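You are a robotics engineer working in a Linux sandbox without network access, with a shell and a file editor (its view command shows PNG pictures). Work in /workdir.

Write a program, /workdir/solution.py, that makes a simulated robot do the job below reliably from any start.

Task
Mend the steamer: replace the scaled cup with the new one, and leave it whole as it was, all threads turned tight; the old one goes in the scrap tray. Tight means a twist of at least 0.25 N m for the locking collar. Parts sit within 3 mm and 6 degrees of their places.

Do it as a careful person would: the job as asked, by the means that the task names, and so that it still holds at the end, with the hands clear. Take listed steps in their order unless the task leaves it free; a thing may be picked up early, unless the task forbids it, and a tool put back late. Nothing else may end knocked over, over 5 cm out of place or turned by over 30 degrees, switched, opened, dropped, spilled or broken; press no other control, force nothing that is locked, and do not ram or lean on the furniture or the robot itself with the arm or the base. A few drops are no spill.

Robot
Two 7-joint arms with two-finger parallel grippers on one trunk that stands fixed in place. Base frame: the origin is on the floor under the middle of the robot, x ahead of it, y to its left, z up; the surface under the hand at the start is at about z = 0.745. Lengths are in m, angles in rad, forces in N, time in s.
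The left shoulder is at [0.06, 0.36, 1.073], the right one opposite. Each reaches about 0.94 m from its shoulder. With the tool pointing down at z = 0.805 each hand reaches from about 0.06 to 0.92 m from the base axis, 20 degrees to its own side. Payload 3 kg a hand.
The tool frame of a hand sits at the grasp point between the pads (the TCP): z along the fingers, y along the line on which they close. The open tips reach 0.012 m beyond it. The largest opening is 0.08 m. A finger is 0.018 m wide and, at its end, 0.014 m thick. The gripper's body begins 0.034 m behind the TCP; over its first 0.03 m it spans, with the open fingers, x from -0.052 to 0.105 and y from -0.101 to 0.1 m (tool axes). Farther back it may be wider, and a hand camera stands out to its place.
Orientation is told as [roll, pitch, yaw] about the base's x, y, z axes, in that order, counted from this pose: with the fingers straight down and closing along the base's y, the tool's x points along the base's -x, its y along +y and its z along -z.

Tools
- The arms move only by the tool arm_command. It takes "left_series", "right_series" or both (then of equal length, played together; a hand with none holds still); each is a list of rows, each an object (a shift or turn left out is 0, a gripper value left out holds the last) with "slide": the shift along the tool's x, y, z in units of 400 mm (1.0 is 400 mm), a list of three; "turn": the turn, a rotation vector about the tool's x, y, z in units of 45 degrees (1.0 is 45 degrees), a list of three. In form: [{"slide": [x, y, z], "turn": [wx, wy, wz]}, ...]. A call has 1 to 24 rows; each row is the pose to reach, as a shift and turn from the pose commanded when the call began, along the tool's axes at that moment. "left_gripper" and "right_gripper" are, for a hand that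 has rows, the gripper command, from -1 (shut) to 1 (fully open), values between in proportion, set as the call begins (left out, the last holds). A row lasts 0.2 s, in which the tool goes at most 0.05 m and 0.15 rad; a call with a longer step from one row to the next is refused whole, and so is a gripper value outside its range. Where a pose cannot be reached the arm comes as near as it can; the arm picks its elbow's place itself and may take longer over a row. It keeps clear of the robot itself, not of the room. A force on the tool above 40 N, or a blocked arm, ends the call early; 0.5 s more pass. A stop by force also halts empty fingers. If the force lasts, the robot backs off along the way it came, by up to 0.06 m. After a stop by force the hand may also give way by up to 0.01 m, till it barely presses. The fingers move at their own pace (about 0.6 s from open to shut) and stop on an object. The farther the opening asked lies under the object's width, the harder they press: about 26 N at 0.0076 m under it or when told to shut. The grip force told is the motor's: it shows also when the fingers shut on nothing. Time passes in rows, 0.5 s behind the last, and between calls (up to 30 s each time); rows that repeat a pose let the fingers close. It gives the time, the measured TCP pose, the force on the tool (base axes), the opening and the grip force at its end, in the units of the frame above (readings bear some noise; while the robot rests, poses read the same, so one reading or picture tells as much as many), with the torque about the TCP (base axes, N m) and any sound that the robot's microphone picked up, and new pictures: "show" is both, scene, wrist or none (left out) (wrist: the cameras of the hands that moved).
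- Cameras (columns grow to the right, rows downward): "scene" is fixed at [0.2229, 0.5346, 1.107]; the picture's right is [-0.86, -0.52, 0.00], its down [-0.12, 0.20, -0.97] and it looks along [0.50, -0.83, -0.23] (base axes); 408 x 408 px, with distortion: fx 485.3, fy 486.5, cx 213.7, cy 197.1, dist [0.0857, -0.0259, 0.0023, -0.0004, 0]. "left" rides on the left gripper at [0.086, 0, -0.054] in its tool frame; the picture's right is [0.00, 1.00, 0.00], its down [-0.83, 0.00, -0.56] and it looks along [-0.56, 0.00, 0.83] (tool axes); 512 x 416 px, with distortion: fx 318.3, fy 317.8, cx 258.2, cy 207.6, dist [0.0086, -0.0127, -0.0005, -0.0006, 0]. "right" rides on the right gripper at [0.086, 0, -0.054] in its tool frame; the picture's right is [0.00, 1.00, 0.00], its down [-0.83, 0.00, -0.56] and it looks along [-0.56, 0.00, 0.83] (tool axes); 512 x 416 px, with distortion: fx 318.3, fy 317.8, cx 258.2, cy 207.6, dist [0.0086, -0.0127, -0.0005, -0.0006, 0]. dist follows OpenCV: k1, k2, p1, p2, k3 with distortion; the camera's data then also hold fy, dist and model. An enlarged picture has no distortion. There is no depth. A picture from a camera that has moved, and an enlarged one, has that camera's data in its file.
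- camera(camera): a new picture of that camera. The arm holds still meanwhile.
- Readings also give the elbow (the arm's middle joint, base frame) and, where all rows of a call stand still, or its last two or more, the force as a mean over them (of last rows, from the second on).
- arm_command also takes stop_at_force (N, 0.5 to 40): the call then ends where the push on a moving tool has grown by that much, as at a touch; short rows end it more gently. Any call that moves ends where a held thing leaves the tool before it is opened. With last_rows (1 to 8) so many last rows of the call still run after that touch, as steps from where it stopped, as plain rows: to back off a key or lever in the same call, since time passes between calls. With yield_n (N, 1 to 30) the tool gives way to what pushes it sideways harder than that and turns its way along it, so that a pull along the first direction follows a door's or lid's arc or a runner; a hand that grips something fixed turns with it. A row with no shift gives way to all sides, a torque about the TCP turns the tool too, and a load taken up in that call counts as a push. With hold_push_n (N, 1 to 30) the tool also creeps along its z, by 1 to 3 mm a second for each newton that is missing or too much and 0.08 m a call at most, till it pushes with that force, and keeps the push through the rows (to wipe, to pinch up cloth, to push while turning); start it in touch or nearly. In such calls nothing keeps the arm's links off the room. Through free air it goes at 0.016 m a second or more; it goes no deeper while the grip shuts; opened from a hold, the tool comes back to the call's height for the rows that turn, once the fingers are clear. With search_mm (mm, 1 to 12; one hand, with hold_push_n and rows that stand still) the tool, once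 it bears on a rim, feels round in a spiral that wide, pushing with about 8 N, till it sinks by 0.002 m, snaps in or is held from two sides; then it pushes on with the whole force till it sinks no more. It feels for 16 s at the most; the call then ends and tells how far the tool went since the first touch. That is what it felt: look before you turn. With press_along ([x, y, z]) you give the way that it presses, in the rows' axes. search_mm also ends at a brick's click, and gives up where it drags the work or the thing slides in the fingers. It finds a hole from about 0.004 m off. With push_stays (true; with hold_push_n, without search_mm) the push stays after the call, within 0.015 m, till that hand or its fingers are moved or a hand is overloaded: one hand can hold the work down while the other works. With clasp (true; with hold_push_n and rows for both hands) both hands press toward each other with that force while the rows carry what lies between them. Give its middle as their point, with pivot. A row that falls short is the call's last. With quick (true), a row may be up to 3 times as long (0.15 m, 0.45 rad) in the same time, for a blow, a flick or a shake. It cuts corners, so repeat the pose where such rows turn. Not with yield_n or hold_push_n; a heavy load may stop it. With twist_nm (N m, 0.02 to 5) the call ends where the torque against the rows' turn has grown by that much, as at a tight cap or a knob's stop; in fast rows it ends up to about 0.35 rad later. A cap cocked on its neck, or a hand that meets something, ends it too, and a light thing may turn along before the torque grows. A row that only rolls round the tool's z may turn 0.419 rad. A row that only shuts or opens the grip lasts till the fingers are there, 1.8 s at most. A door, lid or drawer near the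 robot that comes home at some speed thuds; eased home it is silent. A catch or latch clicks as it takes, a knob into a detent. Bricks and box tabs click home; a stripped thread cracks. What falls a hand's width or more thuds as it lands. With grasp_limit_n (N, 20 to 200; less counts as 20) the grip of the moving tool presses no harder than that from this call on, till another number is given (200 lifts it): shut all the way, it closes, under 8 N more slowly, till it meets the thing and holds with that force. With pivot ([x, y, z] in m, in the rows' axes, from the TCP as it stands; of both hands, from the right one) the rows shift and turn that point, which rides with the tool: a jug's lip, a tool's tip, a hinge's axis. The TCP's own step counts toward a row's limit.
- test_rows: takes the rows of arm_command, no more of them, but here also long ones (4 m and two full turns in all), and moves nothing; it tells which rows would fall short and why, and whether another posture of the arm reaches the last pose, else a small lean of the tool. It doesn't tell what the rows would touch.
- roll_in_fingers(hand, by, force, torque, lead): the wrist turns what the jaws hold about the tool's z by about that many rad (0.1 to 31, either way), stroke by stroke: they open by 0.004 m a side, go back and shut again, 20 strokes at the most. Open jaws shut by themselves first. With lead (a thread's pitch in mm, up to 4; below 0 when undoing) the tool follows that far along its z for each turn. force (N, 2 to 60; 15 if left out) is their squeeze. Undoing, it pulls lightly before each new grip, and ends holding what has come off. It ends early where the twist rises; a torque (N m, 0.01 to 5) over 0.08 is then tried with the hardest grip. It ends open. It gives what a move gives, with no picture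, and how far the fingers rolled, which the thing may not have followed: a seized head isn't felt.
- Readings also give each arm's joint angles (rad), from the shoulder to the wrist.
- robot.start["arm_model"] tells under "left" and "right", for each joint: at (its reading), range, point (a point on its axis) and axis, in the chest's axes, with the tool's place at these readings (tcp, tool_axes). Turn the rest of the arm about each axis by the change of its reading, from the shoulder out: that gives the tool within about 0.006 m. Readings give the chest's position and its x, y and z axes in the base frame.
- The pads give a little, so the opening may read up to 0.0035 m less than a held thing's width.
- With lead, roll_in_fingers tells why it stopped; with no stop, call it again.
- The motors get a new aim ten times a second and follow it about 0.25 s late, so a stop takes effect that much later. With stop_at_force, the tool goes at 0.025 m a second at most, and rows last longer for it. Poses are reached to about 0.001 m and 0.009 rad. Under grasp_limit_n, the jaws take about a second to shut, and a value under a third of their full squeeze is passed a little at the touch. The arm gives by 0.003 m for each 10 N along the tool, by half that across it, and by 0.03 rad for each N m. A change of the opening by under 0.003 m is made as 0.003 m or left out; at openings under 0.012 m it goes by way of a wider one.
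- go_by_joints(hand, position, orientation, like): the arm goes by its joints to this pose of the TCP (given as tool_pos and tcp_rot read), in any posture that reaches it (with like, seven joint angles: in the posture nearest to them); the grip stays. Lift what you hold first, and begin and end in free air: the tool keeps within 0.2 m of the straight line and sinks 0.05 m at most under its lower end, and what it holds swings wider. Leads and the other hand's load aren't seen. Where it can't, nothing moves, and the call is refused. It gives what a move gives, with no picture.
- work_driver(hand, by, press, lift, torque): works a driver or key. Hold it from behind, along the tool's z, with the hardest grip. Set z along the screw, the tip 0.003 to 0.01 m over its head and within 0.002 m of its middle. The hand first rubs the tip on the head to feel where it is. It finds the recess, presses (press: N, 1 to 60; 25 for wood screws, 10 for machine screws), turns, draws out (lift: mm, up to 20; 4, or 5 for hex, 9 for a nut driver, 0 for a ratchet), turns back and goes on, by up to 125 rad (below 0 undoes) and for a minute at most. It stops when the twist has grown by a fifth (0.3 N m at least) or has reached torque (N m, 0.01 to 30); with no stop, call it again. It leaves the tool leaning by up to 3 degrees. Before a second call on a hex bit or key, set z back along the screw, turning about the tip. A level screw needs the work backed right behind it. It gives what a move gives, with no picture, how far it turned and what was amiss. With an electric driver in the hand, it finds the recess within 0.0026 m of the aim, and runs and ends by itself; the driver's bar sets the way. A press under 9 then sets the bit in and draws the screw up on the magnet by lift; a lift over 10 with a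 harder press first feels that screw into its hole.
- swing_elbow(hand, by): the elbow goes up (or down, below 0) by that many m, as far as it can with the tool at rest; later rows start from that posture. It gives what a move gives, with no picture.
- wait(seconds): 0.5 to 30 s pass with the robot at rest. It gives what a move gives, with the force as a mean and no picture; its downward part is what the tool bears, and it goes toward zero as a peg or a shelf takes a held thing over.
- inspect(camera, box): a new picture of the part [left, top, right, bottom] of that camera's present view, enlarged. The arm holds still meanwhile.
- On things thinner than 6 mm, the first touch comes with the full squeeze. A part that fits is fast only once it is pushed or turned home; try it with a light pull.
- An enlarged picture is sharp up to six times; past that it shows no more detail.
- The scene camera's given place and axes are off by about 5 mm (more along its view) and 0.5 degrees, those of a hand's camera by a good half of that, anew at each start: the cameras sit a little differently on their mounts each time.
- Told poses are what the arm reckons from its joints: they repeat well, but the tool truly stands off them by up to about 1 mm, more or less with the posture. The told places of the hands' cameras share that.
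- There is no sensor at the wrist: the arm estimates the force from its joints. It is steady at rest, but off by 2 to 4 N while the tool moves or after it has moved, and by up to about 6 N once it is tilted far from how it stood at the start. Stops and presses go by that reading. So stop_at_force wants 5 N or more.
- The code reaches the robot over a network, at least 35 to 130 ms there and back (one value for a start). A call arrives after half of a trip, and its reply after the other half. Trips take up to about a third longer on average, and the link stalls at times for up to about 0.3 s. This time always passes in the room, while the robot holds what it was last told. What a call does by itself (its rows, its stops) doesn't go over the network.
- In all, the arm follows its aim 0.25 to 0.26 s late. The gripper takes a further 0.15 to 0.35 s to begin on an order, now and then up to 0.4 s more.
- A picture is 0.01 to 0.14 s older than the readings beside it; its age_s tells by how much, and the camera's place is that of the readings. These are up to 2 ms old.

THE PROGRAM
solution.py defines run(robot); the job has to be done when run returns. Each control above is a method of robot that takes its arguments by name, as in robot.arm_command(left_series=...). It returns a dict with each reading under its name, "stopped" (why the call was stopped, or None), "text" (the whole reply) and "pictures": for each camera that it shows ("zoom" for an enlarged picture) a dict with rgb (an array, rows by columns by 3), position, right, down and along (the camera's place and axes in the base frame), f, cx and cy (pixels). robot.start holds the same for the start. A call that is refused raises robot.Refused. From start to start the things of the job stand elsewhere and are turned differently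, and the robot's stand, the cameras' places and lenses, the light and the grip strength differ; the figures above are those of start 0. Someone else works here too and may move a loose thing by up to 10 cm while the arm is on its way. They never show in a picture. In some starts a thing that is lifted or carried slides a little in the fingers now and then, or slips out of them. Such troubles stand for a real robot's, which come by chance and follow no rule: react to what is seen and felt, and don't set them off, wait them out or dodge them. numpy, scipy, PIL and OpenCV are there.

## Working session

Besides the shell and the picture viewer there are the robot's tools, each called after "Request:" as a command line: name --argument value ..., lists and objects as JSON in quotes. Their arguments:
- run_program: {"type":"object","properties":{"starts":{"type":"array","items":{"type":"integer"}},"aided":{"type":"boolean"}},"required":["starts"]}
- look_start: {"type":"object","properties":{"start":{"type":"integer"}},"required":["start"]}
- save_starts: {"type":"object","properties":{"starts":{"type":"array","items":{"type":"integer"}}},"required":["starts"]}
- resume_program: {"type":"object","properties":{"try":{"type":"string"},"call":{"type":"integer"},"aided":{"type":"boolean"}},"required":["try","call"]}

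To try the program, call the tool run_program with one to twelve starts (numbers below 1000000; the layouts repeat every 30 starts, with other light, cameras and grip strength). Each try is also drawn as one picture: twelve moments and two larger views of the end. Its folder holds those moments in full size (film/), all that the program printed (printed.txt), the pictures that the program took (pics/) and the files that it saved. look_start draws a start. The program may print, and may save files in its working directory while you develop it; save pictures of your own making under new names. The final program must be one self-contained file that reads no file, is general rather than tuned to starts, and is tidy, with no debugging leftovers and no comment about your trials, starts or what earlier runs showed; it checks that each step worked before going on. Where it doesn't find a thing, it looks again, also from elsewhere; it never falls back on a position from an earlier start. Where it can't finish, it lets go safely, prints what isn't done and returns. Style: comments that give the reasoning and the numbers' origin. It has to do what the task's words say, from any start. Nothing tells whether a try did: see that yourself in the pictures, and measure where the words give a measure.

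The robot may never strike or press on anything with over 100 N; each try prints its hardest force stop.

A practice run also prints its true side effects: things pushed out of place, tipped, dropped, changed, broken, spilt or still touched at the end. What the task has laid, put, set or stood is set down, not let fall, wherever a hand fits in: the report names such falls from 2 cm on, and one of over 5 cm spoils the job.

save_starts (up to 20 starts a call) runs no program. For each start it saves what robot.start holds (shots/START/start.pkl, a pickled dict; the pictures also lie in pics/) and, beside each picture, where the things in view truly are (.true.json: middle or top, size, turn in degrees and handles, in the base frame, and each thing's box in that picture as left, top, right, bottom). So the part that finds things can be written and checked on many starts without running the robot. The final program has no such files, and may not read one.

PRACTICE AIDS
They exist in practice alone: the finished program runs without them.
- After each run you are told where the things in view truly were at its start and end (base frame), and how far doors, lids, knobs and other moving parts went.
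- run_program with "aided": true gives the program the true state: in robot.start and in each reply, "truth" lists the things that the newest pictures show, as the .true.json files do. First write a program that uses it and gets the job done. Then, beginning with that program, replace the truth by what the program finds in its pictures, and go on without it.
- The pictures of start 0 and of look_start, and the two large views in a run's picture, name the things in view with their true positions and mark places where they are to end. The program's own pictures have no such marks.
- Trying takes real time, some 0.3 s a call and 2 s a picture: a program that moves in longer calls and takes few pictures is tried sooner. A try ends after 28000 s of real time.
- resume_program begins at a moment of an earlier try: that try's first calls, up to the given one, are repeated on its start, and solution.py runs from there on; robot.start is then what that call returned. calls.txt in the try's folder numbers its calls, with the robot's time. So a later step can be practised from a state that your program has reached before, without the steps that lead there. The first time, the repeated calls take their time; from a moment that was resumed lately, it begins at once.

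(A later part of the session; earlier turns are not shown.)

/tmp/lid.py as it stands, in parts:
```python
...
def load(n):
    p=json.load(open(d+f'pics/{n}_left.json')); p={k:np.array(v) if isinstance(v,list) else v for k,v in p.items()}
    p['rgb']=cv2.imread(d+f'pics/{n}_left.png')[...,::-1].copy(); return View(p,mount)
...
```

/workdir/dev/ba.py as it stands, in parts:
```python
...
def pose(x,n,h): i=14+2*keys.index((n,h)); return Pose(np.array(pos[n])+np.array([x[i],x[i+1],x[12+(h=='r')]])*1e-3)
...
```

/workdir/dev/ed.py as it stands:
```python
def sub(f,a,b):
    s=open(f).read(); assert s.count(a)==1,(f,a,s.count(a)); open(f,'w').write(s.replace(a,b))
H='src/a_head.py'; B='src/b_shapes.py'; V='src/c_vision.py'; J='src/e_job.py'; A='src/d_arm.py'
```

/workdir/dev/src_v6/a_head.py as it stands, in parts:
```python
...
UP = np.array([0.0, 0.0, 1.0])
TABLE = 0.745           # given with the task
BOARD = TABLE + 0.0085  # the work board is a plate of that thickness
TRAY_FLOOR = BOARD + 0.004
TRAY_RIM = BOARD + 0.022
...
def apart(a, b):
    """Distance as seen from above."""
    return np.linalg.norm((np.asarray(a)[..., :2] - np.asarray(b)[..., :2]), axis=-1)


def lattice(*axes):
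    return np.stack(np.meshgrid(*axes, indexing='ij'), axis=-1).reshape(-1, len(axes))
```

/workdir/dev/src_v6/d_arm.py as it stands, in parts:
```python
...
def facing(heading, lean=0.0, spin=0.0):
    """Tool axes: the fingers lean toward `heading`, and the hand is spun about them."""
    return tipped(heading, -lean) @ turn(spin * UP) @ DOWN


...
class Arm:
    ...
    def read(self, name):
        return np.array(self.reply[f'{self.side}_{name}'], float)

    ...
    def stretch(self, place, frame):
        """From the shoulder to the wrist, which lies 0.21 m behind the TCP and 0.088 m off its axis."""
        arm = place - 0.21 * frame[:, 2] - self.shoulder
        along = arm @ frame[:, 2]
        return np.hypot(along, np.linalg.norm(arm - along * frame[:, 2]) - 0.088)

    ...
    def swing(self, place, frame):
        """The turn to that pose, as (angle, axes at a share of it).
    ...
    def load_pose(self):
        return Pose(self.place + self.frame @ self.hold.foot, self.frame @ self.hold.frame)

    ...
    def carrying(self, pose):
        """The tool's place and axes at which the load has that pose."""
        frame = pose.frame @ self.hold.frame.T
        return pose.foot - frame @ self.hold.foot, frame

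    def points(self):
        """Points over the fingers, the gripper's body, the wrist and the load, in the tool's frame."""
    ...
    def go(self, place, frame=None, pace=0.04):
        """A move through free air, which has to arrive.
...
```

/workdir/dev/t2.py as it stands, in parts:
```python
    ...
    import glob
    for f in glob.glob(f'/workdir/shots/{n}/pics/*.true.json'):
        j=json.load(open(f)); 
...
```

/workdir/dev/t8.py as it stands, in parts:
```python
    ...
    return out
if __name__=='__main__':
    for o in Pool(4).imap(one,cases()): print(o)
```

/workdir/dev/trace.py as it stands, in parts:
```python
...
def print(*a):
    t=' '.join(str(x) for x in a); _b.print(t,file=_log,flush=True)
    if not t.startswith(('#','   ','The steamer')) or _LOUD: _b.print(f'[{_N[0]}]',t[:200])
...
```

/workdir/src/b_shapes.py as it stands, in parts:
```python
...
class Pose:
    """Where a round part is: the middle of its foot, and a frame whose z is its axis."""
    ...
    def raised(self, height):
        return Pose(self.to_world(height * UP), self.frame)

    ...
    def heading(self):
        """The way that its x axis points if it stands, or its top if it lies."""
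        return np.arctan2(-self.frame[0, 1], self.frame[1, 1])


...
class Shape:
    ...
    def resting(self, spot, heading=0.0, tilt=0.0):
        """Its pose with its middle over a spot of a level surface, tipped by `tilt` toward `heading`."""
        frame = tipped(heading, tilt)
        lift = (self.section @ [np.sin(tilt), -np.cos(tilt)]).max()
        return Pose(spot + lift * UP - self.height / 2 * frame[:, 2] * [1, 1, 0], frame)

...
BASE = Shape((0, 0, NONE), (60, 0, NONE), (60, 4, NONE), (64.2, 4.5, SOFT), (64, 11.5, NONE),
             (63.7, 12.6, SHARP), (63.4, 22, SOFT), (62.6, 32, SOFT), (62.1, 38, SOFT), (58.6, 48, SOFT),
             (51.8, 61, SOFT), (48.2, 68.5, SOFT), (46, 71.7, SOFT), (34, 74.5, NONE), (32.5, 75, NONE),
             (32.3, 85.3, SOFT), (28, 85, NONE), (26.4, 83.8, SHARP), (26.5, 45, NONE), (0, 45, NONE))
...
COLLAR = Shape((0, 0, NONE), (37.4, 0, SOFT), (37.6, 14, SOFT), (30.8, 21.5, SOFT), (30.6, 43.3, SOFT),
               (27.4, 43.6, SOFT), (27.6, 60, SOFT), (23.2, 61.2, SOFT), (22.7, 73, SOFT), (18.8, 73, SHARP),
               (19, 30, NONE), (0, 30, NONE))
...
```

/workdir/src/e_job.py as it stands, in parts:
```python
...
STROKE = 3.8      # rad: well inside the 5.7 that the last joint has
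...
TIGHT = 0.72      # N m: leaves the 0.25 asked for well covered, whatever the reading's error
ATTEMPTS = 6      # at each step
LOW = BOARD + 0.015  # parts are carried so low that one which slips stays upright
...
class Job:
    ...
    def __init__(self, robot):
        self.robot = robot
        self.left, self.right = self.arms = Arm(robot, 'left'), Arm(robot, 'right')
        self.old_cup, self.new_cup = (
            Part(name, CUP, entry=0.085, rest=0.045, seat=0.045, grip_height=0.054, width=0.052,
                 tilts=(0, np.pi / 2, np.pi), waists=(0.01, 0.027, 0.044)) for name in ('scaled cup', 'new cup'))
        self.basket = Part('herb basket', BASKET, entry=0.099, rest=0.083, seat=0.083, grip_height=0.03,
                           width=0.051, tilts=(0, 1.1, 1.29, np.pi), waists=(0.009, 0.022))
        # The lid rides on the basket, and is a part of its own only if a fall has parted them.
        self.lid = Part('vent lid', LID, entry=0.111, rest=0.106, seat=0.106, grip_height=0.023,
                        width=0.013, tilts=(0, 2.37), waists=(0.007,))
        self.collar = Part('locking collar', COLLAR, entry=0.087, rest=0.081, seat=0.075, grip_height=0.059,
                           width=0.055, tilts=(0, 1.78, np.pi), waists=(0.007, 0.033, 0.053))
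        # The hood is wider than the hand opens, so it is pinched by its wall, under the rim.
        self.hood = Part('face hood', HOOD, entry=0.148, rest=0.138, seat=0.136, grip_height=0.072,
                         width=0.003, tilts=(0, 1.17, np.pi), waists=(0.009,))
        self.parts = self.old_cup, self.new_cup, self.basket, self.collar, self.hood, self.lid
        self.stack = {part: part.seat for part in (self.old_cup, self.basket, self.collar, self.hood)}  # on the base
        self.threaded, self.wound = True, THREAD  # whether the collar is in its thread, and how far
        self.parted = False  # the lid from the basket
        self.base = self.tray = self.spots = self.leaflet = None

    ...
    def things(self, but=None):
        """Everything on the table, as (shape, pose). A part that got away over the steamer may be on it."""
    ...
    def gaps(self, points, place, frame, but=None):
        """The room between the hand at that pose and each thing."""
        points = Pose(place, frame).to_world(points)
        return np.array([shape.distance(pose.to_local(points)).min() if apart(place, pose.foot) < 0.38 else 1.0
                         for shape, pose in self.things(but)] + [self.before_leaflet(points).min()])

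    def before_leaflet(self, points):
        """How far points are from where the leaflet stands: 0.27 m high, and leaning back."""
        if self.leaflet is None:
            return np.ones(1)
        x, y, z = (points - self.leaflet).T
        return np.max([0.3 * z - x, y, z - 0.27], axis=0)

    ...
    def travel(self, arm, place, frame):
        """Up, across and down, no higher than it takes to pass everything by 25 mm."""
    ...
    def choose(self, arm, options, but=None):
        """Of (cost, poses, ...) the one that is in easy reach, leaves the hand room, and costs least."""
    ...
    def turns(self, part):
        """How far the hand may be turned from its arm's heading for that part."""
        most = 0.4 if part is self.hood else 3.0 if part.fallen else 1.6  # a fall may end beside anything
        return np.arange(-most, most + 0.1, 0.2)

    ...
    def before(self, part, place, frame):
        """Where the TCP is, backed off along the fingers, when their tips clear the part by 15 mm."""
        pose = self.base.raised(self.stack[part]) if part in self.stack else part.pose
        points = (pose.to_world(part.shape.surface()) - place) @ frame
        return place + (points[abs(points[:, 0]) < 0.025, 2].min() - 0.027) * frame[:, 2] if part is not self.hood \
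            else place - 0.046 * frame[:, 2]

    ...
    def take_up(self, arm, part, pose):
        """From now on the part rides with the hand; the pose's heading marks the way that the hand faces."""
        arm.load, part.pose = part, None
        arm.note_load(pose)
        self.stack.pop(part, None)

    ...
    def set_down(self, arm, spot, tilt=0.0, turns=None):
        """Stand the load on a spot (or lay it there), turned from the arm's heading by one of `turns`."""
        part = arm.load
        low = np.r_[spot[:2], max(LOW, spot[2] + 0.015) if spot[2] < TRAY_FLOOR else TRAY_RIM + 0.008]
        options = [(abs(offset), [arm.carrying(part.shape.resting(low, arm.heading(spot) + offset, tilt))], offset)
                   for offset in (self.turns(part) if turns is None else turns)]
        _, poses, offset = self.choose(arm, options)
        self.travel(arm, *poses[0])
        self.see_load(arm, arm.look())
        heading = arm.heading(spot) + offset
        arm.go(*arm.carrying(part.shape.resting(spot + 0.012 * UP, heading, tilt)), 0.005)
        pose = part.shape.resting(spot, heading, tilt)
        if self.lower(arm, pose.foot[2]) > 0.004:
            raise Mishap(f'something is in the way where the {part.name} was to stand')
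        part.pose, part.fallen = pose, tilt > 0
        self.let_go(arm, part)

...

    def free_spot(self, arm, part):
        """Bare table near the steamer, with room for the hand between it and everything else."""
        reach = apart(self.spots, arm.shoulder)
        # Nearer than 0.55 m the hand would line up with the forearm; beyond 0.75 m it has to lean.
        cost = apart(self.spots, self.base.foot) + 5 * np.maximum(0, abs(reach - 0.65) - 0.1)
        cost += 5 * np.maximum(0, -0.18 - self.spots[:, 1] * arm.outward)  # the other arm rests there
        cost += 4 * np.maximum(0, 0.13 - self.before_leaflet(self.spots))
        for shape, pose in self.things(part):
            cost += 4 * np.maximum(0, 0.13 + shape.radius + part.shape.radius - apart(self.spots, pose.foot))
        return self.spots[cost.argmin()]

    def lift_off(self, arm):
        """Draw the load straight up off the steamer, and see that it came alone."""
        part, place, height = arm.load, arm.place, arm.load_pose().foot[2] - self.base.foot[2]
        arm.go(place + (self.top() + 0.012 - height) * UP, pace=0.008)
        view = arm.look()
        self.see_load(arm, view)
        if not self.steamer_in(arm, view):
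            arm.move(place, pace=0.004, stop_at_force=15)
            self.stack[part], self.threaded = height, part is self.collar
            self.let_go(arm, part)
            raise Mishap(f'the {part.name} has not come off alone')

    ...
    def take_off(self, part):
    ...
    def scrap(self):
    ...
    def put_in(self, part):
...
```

View /workdir/dev/m.png

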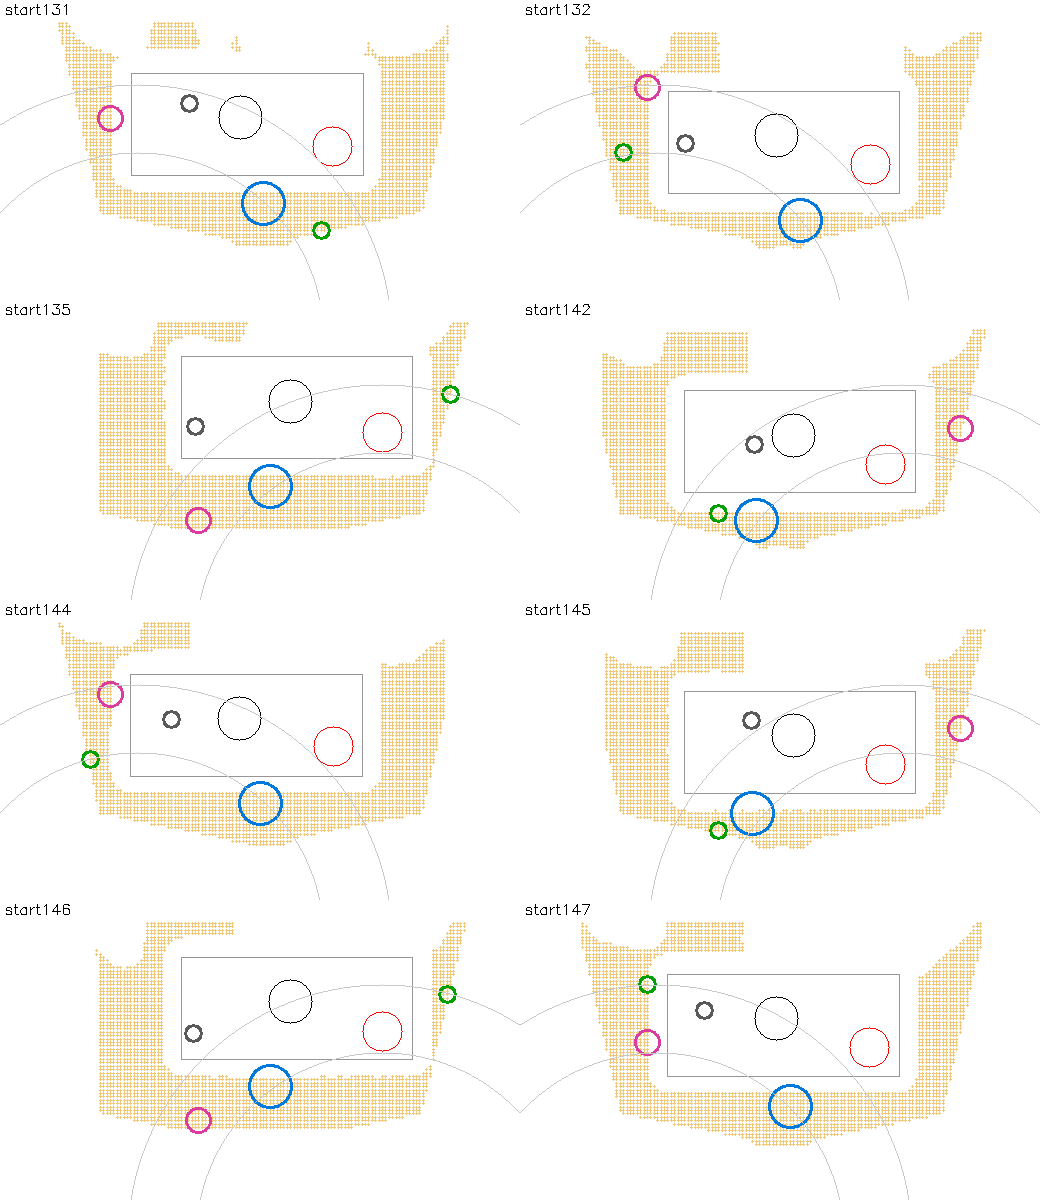

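```bash
cd /workdir; cat > dev/dry.py <<'EOF'
# kinematic dry run of the carries over all layouts
import sys,json,glob,pickle,numpy as np,cv2
from multiprocessing import Pool
src=''.join(open(f).read() for f in sorted(glob.glob('/workdir/src/[a-e]_*.py'))); exec(src)
class Rob:
    def __init__(s): s.start=pickle.load(open('/workdir/shots/0/start.pkl','rb'))
class A(Arm):
    place=frame=width=None
    def init(s,job):
        s.job=job; s.place=s.shoulder+[0.28,0,0.07]; s.frame=facing(0); s.width=0.08; s.calibrated=True
    def move(s,place,frame=None,pace=0.04,**k):
        frame=s.frame if frame is None else frame; a=s.place; n=int(np.linalg.norm(place-a)/0.01)+1; ax=s.swing(place,frame)[1]
        for i in range(1,n+1):
            s.place,s.frame=a+(place-a)*i/n,ax(i/n)
            if s.load:
                f=s.load_pose().foot; s.job.path.append((s.load.name,f,np.linalg.norm(place-a)/n/pace*0.2))
                if apart(f,s.job.base.foot)>0.05:
                    pts=s.points(); s.job.gap=min(s.job.gap,s.job.gaps(pts,s.place,s.frame).min())
        s.job.stretch=max(s.job.stretch,s.stretch(place,frame)); return False
    def reaches(s,*a): return True
    def tuck_elbow(s): pass
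    def look(s): return None
    def set_fingers(s,o): s.width=max(o,s.span)
    def roll(s,*a,**k): return False,0
class Jb(Job):
    def see_steamer(s,a): pass
    def see_tray(s,a): pass
    def see_part(s,a,p): pass
    def see_load(s,a,v): pass
    def steamer_in(s,a,v): return True
    def scrapped(s,a): return True
    def lower(s,arm,h): arm.move(arm.place-(arm.load_pose().foot[2]-h)*UP,pace=0.004); return 0
    def approach(s,arm,part,place,frame,width=None):
        s.travel(arm,s.before(part,place,frame),frame); arm.span=part.width; arm.move(place,frame)
    def unscrew(s,arm):
        s.stack[s.collar]=s.collar.rest; place=s.base.foot+(0.081+0.059)*UP; h=arm.heading(place)+arm.easy_spin+STROKE/2
        arm.place,arm.frame=place,facing(h); arm.width=arm.span=0.055; s.threaded=False
        s.take_up(arm,s.collar,COLLAR.resting(s.base.raised(s.collar.rest).foot,h))
def layout(n):
    T={}
    for f in glob.glob(f'/workdir/shots/{n}/pics/*.true.json'):
        d=json.load(open(f)); d=d if isinstance(d,list) else d.get('things',d)
        for t in d: T[t['name']]=t
    g=lambda n:np.array((T[n].get('centre') or T[n].get('middle'))[:2])
    return g('locking collar' if 'locking collar' in T else 'face hood'),g('new cup')
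def one(n):
    S,N=layout(n); r=Rob(); j=Jb(r); j.left,j.right=j.arms=A(r,'left'),A(r,'right')
    for a in j.arms: a.init(j)
    j.base=Pose([*S,BOARD]); j.tray=np.array([*(S+[-.085,-.275]),TRAY_FLOOR]); j.new_cup.pose=Pose([*N,BOARD]); j.leaflet=j.base.foot+[.155,.14,0]
    g=lattice(np.arange(.25,1.0,.01),np.arange(-.75,.75,.01),[TABLE]); d=abs(g[:,:2]-(S-.02))-[.15,.34]
    seen=(g[:,0]>0.345+0.2*abs(g[:,1]))&(abs(g[:,1])<0.49+0.25*(g[:,0]-0.5))
    wood=seen&(np.linalg.norm(np.maximum(d,0),axis=1)>0.055); board=(d<-0.045).all(axis=1)
    g[board,2]=BOARD; j.spots=g[wood|(board&BOARDS)]
    j.path=[]; j.gap=j.stretch=1.0; j.stretch=0; parked={}; err=''
    try:
        for p in (j.hood,j.collar,j.basket): j.take_off(p); parked[p.name]=p.pose.foot
        j.scrap()
        for p in (j.new_cup,j.basket,j.collar,j.hood): j.put_in(p)
    except Mishap as e: err=str(e)
    high={p.name[-6:]:round(sum(t for m,f,t in j.path if m==p.name and f[2]>BOARD+0.04 and apart(f,S)>0.03),1) for p in j.parts[:5]}
    im=np.full((230,380,3),255,np.uint8); P=lambda p:(int(190-p[1]*300),int(310-p[0]*300))
    for p in j.spots: cv2.circle(im,P(p),1,(200,230,250),-1)
    cv2.circle(im,P(S),19,(0,0,0),1); cv2.circle(im,P(j.tray),18,(0,0,255),1); cv2.circle(im,P(N),8,(90,90,90),2)
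    for m,f,t in j.path: cv2.circle(im,P(f),1,(0,0,255) if f[2]>BOARD+0.04 else (150,150,150),-1)
    for (m,f),r,c in zip(parked.items(),(63,38,26),((220,120,0),(160,60,220),(0,160,0))): cv2.circle(im,P(f),int(r*.3),c,2)
    cv2.putText(im,str(n),(4,14),0,.5,(0,0,0))
    return n,high,round(j.gap,3),round(j.stretch,3),err,im
BOARDS=len(sys.argv)>1
if __name__=='__main__':
    R=Pool(8).map(one,range(30))
    for r in R: print(r[0],list(r[1].values()),*r[2:5])
    print('mean',np.mean([list(r[1].values()) for r in R],axis=0).round(2),'min gap',min(r[2] for r in R))
    ims=[r[5] for r in R]; cv2.imwrite('/workdir/dev/m.png',np.vstack([np.hstack(ims[i:i+5]) for i in range(0,30,5)]))
EOF
nproc; time OMP_NUM_THREADS=1 python3 dev/dry.py
```

```text
2
0 [np.float64(2.7), np.float64(1.5), np.float64(8.5), np.float64(10.3), np.float64(3.4)] 0.01 0.69 
1 [np.float64(2.7), np.float64(1.6), np.float64(8.0), np.float64(3.5), np.float64(3.4)] 0.003 0.715 
2 [np.float64(2.7), np.float64(1.1), np.float64(6.4), np.float64(3.8), np.float64(3.4)] 0.01 0.692 
3 [np.float64(2.7), np.float64(1.2), np.float64(6.1), np.float64(8.5), np.float64(3.8)] 0.001 0.664 
4 [np.float64(2.7), np.float64(1.2), np.float64(5.6), np.float64(9.5), np.float64(3.4)] 0.01 0.677 
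5 [np.float64(2.7), np.float64(1.2), np.float64(5.6), np.float64(9.5), np.float64(3.4)] 0.01 0.677 
6 [np.float64(2.4), np.float64(1.4), np.float64(5.6), np.float64(4.0), np.float64(3.3)] 0.011 0.709 
7 [np.float64(2.7), np.float64(1.1), np.float64(6.4), np.float64(3.5), np.float64(3.4)] 0.01 0.692 
8 [np.float64(2.7), np.float64(1.2), np.float64(4.7), np.float64(3.5), np.float64(3.3)] 0.011 0.649 
9 [np.float64(2.7), np.float64(1.2), np.float64(6.5), np.float64(4.3), np.float64(3.4)] 0.01 0.661 
10 [np.float64(2.7), np.float64(1.1), np.float64(5.5), np.float64(3.0), np.float64(3.9)] 0.011 0.685 
11 [np.float64(2.7), np.float64(1.4), np.float64(6.9), np.float64(4.1), np.float64(3.4)] 0.01 0.687 
12 [np.float64(2.7), np.float64(1.2), np.float64(6.2), np.float64(3.5), np.float64(3.4)] 0.01 0.646 
13 [np.float64(2.7), np.float64(1.2), np.float64(3.3), np.float64(10.1), np.float64(3.4)] 0.01 0.692 
14 [np.float64(2.7), np.float64(1.2), np.float64(6.5), np.float64(3.9), np.float64(3.4)] 0.01 0.661 
15 [np.float64(2.7), np.float64(1.2), np.float64(8.5), np.float64(10.3), np.float64(3.4)] 0.01 0.698 
16 [np.float64(2.7), np.float64(1.2), np.float64(4.7), np.float64(3.5), np.float64(3.4)] 0.01 0.618 
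17 [np.float64(2.7), np.float64(1.3), np.float64(6.4), np.float64(4.2), np.float64(3.4)] 0.01 0.701 
18 [np.float64(2.7), np.float64(1.1), np.float64(6.5), np.float64(3.7), np.float64(3.4)] 0.01 0.661 
19 [np.float64(2.7), np.float64(1.3), np.float64(7.4), np.float64(9.5), np.float64(3.4)] 0.01 0.689 
20 [np.float64(2.7), np.float64(1.3), np.float64(8.4), np.float64(10.0), np.float64(3.4)] 0.01 0.671 
21 [np.float64(2.7), np.float64(1.2), np.float64(7.4), np.float64(9.5), np.float64(3.4)] 0.01 0.689 
22 [np.float64(2.7), np.float64(1.1), np.float64(5.6), np.float64(9.3), np.float64(3.6)] 0.0 0.635 
23 [np.float64(2.7), np.float64(1.4), np.float64(8.9), np.float64(3.7), np.float64(3.4)] 0.01 0.689 
24 [np.float64(2.7), np.float64(1.2), np.float64(4.0), np.float64(4.3), np.float64(3.4)] 0.01 0.687 
25 [np.float64(2.7), np.float64(1.2), np.float64(6.1), np.float64(9.3), np.float64(3.8)] 0.001 0.635 
26 [np.float64(2.7), np.float64(1.6), np.float64(8.5), np.float64(10.3), np.float64(3.4)] 0.01 0.693 
27 [np.float64(2.7), np.float64(1.3), np.float64(4.3), np.float64(4.3), np.float64(3.4)] 0.01 0.668 
28 [np.float64(2.7), np.float64(1.2), np.float64(7.4), np.float64(9.5), np.float64(3.4)] 0.01 0.689 
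29 [np.float64(2.7), np.float64(1.2), np.float64(4.0), np.float64(6.0), np.float64(3.4)] 0.01 0.701 
mean [2.69 1.25 6.33 6.41 3.44] min gap 0.0
real	1m37.894s
user	3m11.244s
sys	0m2.092s
```

```bash
cd /workdir; cp -r src dev/src_v7; cat > /tmp/e1.py <<'EOF'
import sys; sys.path.insert(0,'dev')
from ed import *
s=open(J).read(); a=s.index("    def free_spot("); b=s.index("    def lift_off(")
s=s[:a]+'''    def free_spot(self, arm, part):
        """A bare place near the steamer, with room for the hand there and on the way.

        Parts that come off later choose first, since they go back first: so none has to be carried over another.
        """
        spots, hub = self.spots, self.base.foot
        # Nearer than 0.55 m the hand would line up with the forearm; beyond 0.75 m it has to lean.
        plain = apart(spots, hub) + 5 * np.maximum(0, abs(apart(spots, arm.shoulder) - 0.65) - 0.1)
        plain += 5 * np.maximum(0, -0.18 - spots[:, 1] * arm.outward)  # the other arm rests there
        plain += 4 * np.maximum(0, 0.13 - self.before_leaflet(spots))
        others = [(shape.radius, pose.foot) for shape, pose in self.things(part) if apart(pose.foot, hub) > 0.03]
        for each in [later for later in (self.basket, self.collar) if later in self.stack and later is not part] + [part]:
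            size = each.shape.radius
            cost = plain + 4 * np.maximum(0, P[0] + size + BASE.radius - apart(spots, hub))
            for radius, foot in others:
                cost += 4 * np.maximum(0, P[1] + size + radius - apart(spots, foot))
                cost += P[4] * np.maximum(0, P[2] + size + radius - beside(foot, hub, spots))
                cost += P[5] * np.maximum(0, P[3] + size - beside(spots, hub, foot))
            others.append((size, spots[cost.argmin()]))
        return others[-1][1]

'''+s[b:]
s=s.replace("ATTEMPTS = 6 ","import os; P=eval(os.environ.get('P','(0.1,0.11,0.05,0.08,2,2)'))\nATTEMPTS = 6 ")
open(J,'w').write(s)
sub(H,'''def lattice(''','''def beside(point, start, end):
    """Distance from the straight way between two places, as seen from above."""
    way = (end - start) * [1, 1, 0]
    share = ((point - start) * way).sum(axis=-1) / ((way * way).sum(axis=-1) + 1e-9)
    return apart(point, start + np.clip(share, 0, 1)[..., None] * way)


def lattice(''')
EOF
python3 /tmp/e1.py; sed -i 's/round(sum(t for m,f,t in j.path if m==p.name and f\[2\]>BOARD+0.04 and apart(f,S)>0.03),1)/round(float(sum(t for m,f,t in j.path if m==p.name and f[2]>BOARD+0.04 and apart(f,S)>0.03)),1)/; s/Pool(8)/Pool(2)/' dev/dry.py; time OMP_NUM_THREADS=1 python3 dev/dry.py b | awk '{printf "%s | ", $0; if (NR%2==0) print ""}'
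```

```text
0 [2.7, 1.5, 2.7, 3.5, 9.2] 0.011 0.69  | 1 [2.7, 1.6, 2.5, 3.5, 3.4] 0.003 0.715  | 
2 [2.7, 1.1, 2.7, 3.5, 3.6] 0.01 0.692  | 3 [2.7, 1.2, 3.3, 3.5, 3.3] 0.011 0.664  | 
4 [2.7, 1.2, 2.9, 3.5, 9.7] 0.011 0.677  | 5 [2.7, 1.2, 2.9, 3.5, 9.7] 0.011 0.677  | 
6 [2.4, 1.4, 2.6, 3.0, 3.5] 0.01 0.709  | 7 [2.7, 1.1, 2.7, 3.5, 3.6] 0.01 0.692  | 
8 [2.7, 1.2, 3.3, 3.5, 3.4] 0.01 0.649  | 9 [2.7, 1.2, 2.7, 3.5, 4.3] 0.011 0.661  | 
10 [2.7, 1.1, 3.3, 3.5, 4.0] 0.011 0.685  | 11 [2.7, 1.4, 2.7, 3.0, 4.2] 0.011 0.687  | 
12 [2.7, 1.2, 3.5, 3.4, 3.3] 0.011 0.627  | 13 [2.7, 1.2, 3.3, 3.0, 3.6] 0.01 0.692  | 
14 [2.7, 1.2, 2.7, 3.5, 3.6] 0.011 0.661  | 15 [2.7, 1.2, 2.7, 3.5, 9.2] 0.011 0.698  | 
16 [2.7, 1.2, 3.1, 3.5, 6.7] 0.011 0.656  | 17 [2.7, 1.3, 2.7, 3.5, 3.3] 0.011 0.701  | 
18 [2.7, 1.1, 2.7, 3.5, 3.9] 0.01 0.661  | 19 [2.7, 1.3, 2.7, 3.5, 9.8] 0.011 0.689  | 
20 [2.7, 1.3, 3.1, 3.5, 3.3] 0.011 0.671  | 21 [2.7, 1.6, 2.7, 3.5, 3.9] 0.01 0.689  | 
22 [2.7, 1.1, 3.3, 3.5, 9.7] 0.011 0.641  | 23 [2.7, 1.4, 2.7, 3.7, 9.8] 0.011 0.689  | 
24 [2.7, 1.2, 3.5, 3.4, 5.9] 0.011 0.687  | 25 [2.7, 1.2, 3.8, 3.5, 3.3] 0.011 0.635  | 
26 [2.7, 1.6, 2.7, 3.5, 9.2] 0.011 0.693  | 27 [2.7, 1.3, 2.7, 3.0, 3.9] 0.01 0.661  | 
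28 [2.7, 1.2, 2.7, 3.5, 9.8] 0.011 0.689  | 29 [2.7, 1.2, 2.7, 3.5, 6.0] 0.011 0.701  | 
mean [2.69 1.27 2.92 3.43 5.67] min gap 0.003 | 
real	1m35.692s
user	2m59.426s
sys	0m0.593s
```

View /workdir/dev/m.png

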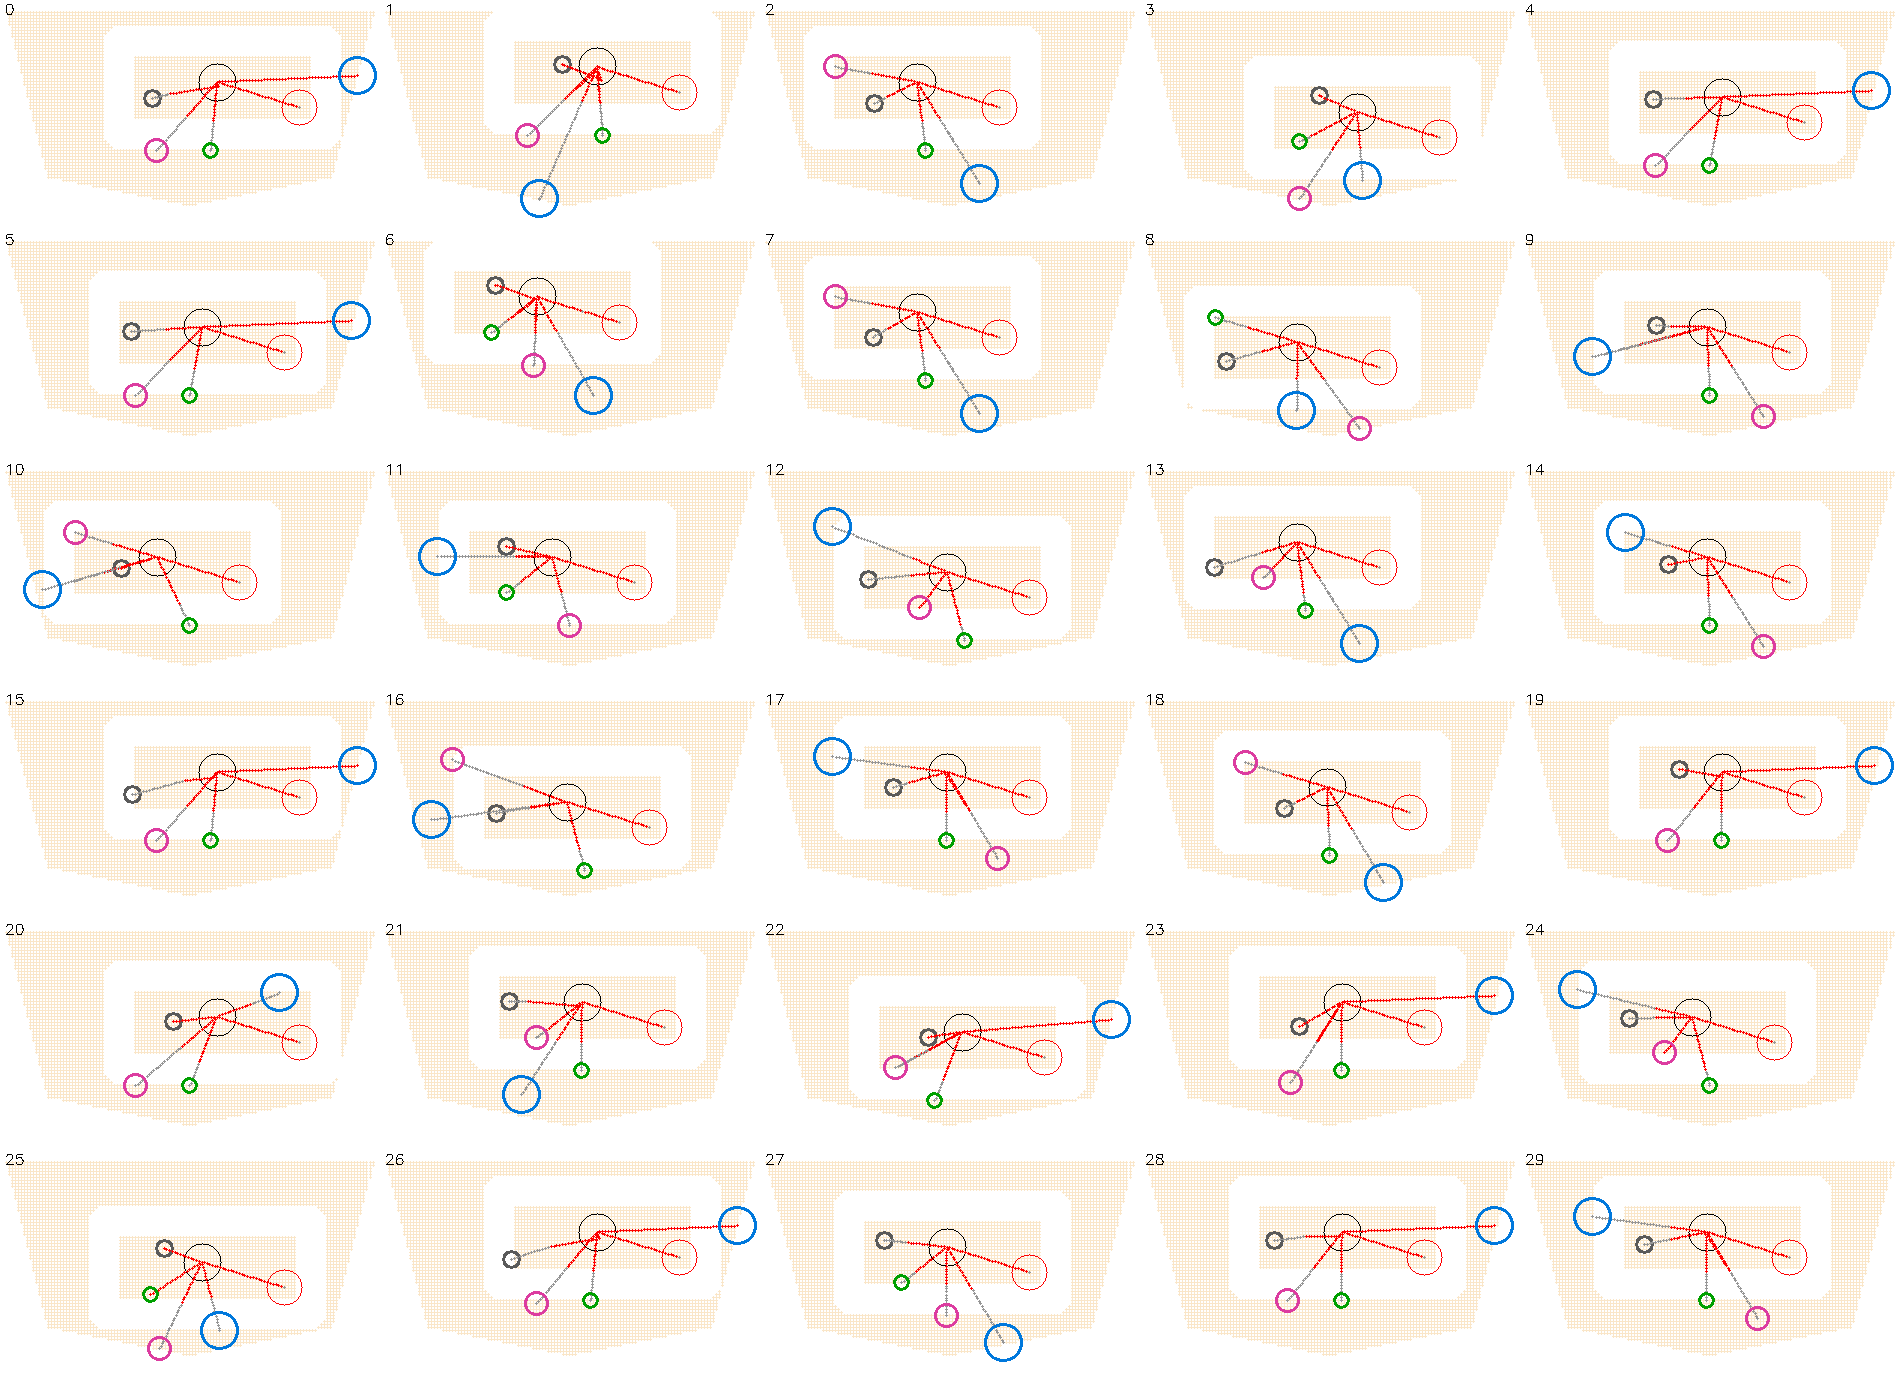

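```bash
cd /workdir; time OMP_NUM_THREADS=1 python3 dev/dry.py | awk '{printf "%s | ", $0; if (NR%2==0) print ""}'
```

```text
0 [2.7, 1.5, 2.7, 3.5, 9.2] 0.011 0.69  | 1 [2.7, 1.6, 2.5, 3.5, 3.4] 0.003 0.715  | 
2 [2.7, 1.1, 2.7, 3.5, 3.3] 0.011 0.692  | 3 [2.7, 1.2, 3.3, 3.5, 8.8] 0.011 0.664  | 
4 [2.7, 1.2, 2.9, 3.5, 9.7] 0.011 0.677  | 5 [2.7, 1.2, 2.9, 3.5, 9.7] 0.011 0.677  | 
6 [2.4, 1.4, 2.5, 3.3, 3.4] 0.011 0.709  | 7 [2.7, 1.1, 2.7, 3.5, 3.3] 0.011 0.692  | 
8 [2.7, 1.2, 3.3, 3.5, 3.4] 0.01 0.649  | 9 [2.7, 1.2, 2.7, 3.5, 4.3] 0.011 0.661  | 
10 [2.7, 1.1, 3.3, 3.5, 4.0] 0.011 0.685  | 11 [2.7, 1.4, 2.9, 3.5, 3.8] 0.011 0.687  | 
12 [2.7, 1.2, 3.1, 3.5, 6.7] 0.011 0.656  | 13 [2.7, 1.2, 2.7, 3.5, 3.3] 0.011 0.692  | 
14 [2.7, 1.2, 2.7, 3.5, 3.7] 0.011 0.661  | 15 [2.7, 1.2, 2.7, 3.5, 9.2] 0.011 0.698  | 
16 [2.7, 1.2, 3.1, 3.5, 6.7] 0.011 0.656  | 17 [2.7, 1.3, 2.7, 3.5, 3.3] 0.011 0.701  | 
18 [2.7, 1.1, 2.7, 3.5, 3.3] 0.011 0.661  | 19 [2.7, 1.3, 2.7, 3.5, 9.8] 0.011 0.689  | 
20 [2.7, 1.3, 3.1, 3.5, 9.0] 0.011 0.671  | 21 [2.7, 1.2, 2.7, 3.5, 9.8] 0.011 0.689  | 
22 [2.7, 1.1, 3.0, 3.5, 9.7] 0.011 0.635  | 23 [2.7, 1.4, 2.7, 3.7, 9.8] 0.011 0.689  | 
24 [2.7, 1.2, 2.9, 3.5, 5.9] 0.011 0.687  | 25 [2.7, 1.2, 3.0, 3.5, 9.7] 0.011 0.635  | 
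26 [2.7, 1.6, 2.7, 3.5, 9.2] 0.011 0.693  | 27 [2.7, 1.3, 2.7, 3.5, 5.9] 0.011 0.661  | 
28 [2.7, 1.2, 2.7, 3.5, 9.8] 0.011 0.689  | 29 [2.7, 1.2, 2.7, 3.5, 6.0] 0.011 0.701  | 
mean [2.69 1.25 2.83 3.5  6.57] min gap 0.003 | 
real	1m19.090s
user	2m33.491s
sys	0m0.632s
```

View /workdir/dev/m.png

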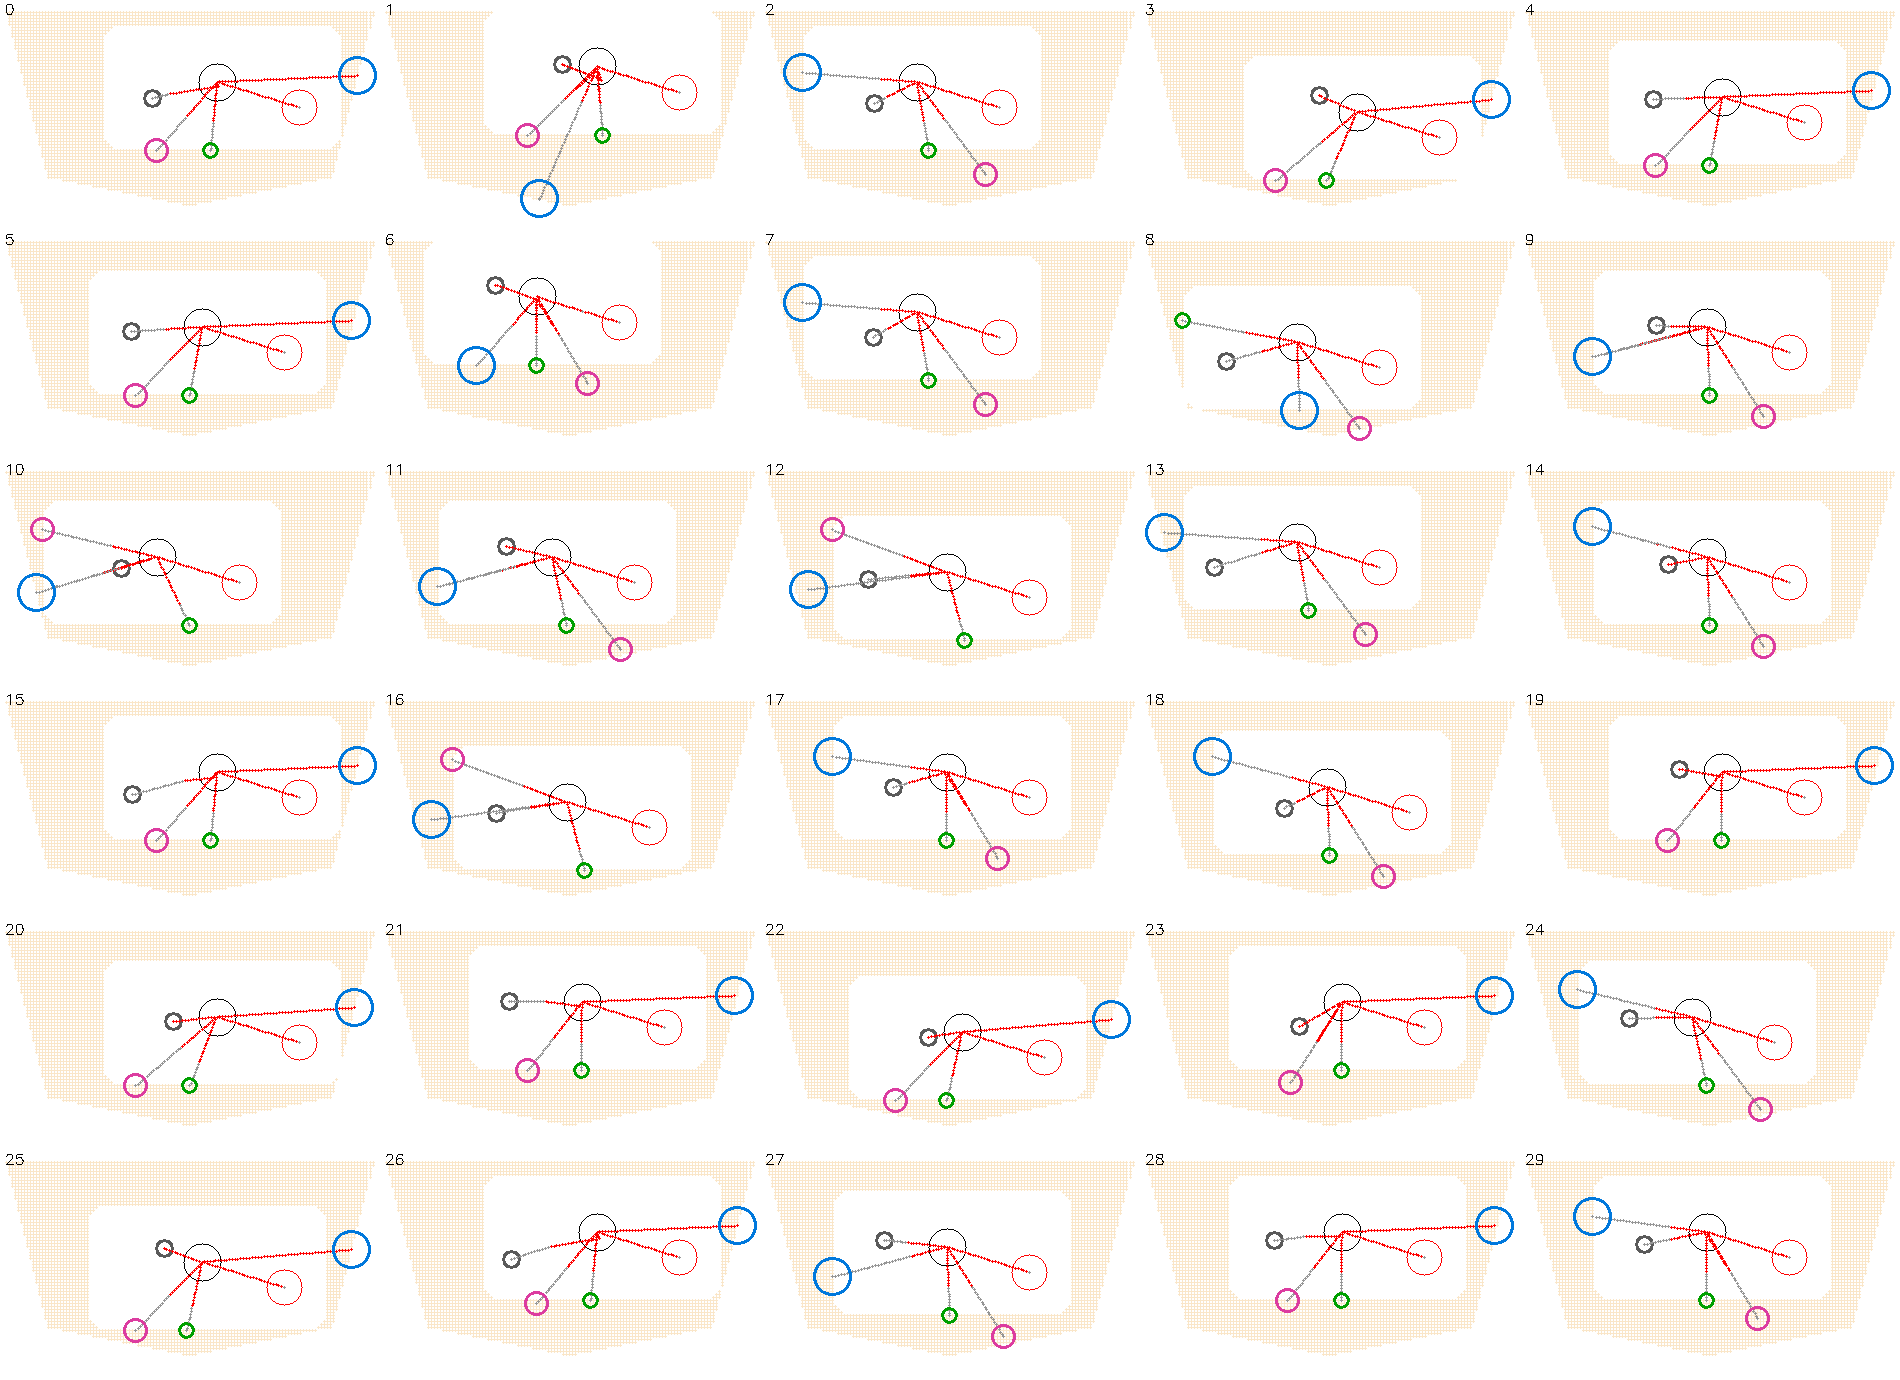

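```bash
cd /workdir; cat > /tmp/e1.py <<'EOF'
import sys; sys.path.insert(0,'dev')
from ed import *
s=open(J).read(); a=s.index("    def free_spot("); b=s.index("    def lift_off(")
s=s[:a]+'''    def free_spot(self, arm, part):
        """Bare table near the steamer, with room for the hand (0.1 m to each side) there and on the way.

        Parts that come off later choose first. They go back first, so none has to be carried over another.
        """
        spots, hub = self.spots, self.base.foot
        # Nearer than 0.55 m the hand would line up with the forearm; beyond 0.75 m it has to lean.
        plain = apart(spots, hub) + 5 * np.maximum(0, abs(apart(spots, arm.shoulder) - 0.65) - 0.1)
        plain += 5 * np.maximum(0, -0.18 - spots[:, 1] * arm.outward)  # the other arm rests there
        plain += 4 * np.maximum(0, 0.13 - self.before_leaflet(spots))
        taken = [(shape.radius, pose.foot) for shape, pose in self.things(part) if apart(pose.foot, hub) > 0.03]
        later = [other for other in (self.basket, self.collar) if other in self.stack and other is not part]
        for size in [each.shape.radius for each in later + [part]]:
            cost = plain + sum(4 * np.maximum(0, 0.11 + size + radius - apart(spots, foot))
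                               + 2 * np.maximum(0, 0.05 + size + radius - beside(foot, hub, spots))
                               for radius, foot in taken)
            taken.append((size, spots[cost.argmin()]))
        return taken[-1][1]

'''+s[b:]
s=s.replace("import os; P=eval(os.environ.get('P','(0.1,0.11,0.05,0.08,2,2)'))\n","")
open(J,'w').write(s)
sub(J,'''        low = np.r_[spot[:2], max(LOW, spot[2] + 0.015) if spot[2] < TRAY_FLOOR else TRAY_RIM + 0.008]
        options = [(abs(offset), [arm.carrying(part.shape.resting(low, arm.heading(spot) + offset, tilt))], offset)
                   for offset in (self.turns(part) if turns is None else turns)]
        _, poses, offset = self.choose(arm, options)
        self.travel(arm, *poses[0])
        self.see_load(arm, arm.look())
        heading = arm.heading(spot) + offset
        arm.go(*arm.carrying(part.shape.resting(spot + 0.012 * UP, heading, tilt)), 0.005)
        pose = part.shape.resting(spot, heading, tilt)
''','''
        def over(height, heading):
            return arm.carrying(part.shape.resting(spot + height * UP, heading, tilt))

        options = [(abs(offset), [over(0.004, arm.heading(spot) + offset)], arm.heading(spot) + offset)
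                   for offset in (self.turns(part) if turns is None else turns)]
        heading = self.choose(arm, options)[2]
        self.travel(arm, *over(0.025, heading))  # 7 mm over the tray's rim, 16 mm over the board's edge
        self.see_load(arm, arm.look())
        arm.go(*over(0.012, heading), 0.005)
        pose = part.shape.resting(spot, heading, tilt)
''')
EOF
python3 /tmp/e1.py; OMP_NUM_THREADS=1 python3 dev/dry.py | awk '{printf "%s | ", $0; if (NR%3==0) print ""}'
```

```text
0 [2.7, 1.5, 2.7, 3.5, 9.2] 0.011 0.69  | 1 [2.7, 1.6, 2.5, 3.5, 3.4] 0.003 0.715  | 2 [2.7, 1.1, 2.7, 3.5, 3.3] 0.011 0.692  | 
3 [2.7, 1.2, 3.3, 3.5, 8.8] 0.011 0.664  | 4 [2.7, 1.2, 2.9, 3.5, 9.7] 0.011 0.677  | 5 [2.7, 1.2, 2.9, 3.5, 9.7] 0.011 0.677  | 
6 [2.4, 1.4, 2.5, 3.3, 3.4] 0.011 0.709  | 7 [2.7, 1.1, 2.7, 3.5, 3.3] 0.011 0.692  | 8 [2.7, 1.2, 3.3, 3.5, 3.4] 0.01 0.649  | 
9 [2.7, 1.2, 2.7, 3.5, 4.3] 0.011 0.661  | 10 [2.7, 1.1, 3.3, 3.5, 4.0] 0.011 0.685  | 11 [2.7, 1.4, 3.0, 3.5, 3.8] 0.011 0.687  | 
12 [2.7, 1.2, 3.1, 3.5, 6.7] 0.011 0.656  | 13 [2.7, 1.2, 2.7, 3.5, 3.3] 0.011 0.692  | 14 [2.7, 1.2, 2.7, 3.5, 3.7] 0.011 0.661  | 
15 [2.7, 1.2, 2.7, 3.5, 9.2] 0.011 0.698  | 16 [2.7, 1.2, 3.1, 3.5, 6.7] 0.011 0.656  | 17 [2.7, 1.3, 2.7, 3.5, 3.3] 0.011 0.701  | 
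18 [2.7, 1.1, 2.7, 3.5, 3.3] 0.011 0.661  | 19 [2.7, 1.3, 2.7, 3.5, 9.8] 0.011 0.689  | 20 [2.7, 1.3, 3.1, 3.5, 9.0] 0.011 0.671  | 
21 [2.7, 1.2, 2.7, 3.5, 9.8] 0.011 0.689  | 22 [2.7, 1.1, 3.0, 3.5, 9.7] 0.011 0.635  | 23 [2.7, 1.4, 2.7, 3.7, 9.8] 0.011 0.689  | 
24 [2.7, 1.2, 3.0, 3.5, 5.9] 0.011 0.687  | 25 [2.7, 1.2, 3.0, 3.5, 9.7] 0.011 0.635  | 26 [2.7, 1.6, 2.7, 3.5, 9.2] 0.011 0.693  | 
27 [2.7, 1.3, 2.7, 3.5, 5.9] 0.011 0.661  | 28 [2.7, 1.2, 2.7, 3.5, 9.8] 0.011 0.689  | 29 [2.7, 1.2, 2.7, 3.5, 5.9] 0.011 0.701  | 
mean [2.69 1.25 2.84 3.5  6.57] min gap 0.003 | 
```

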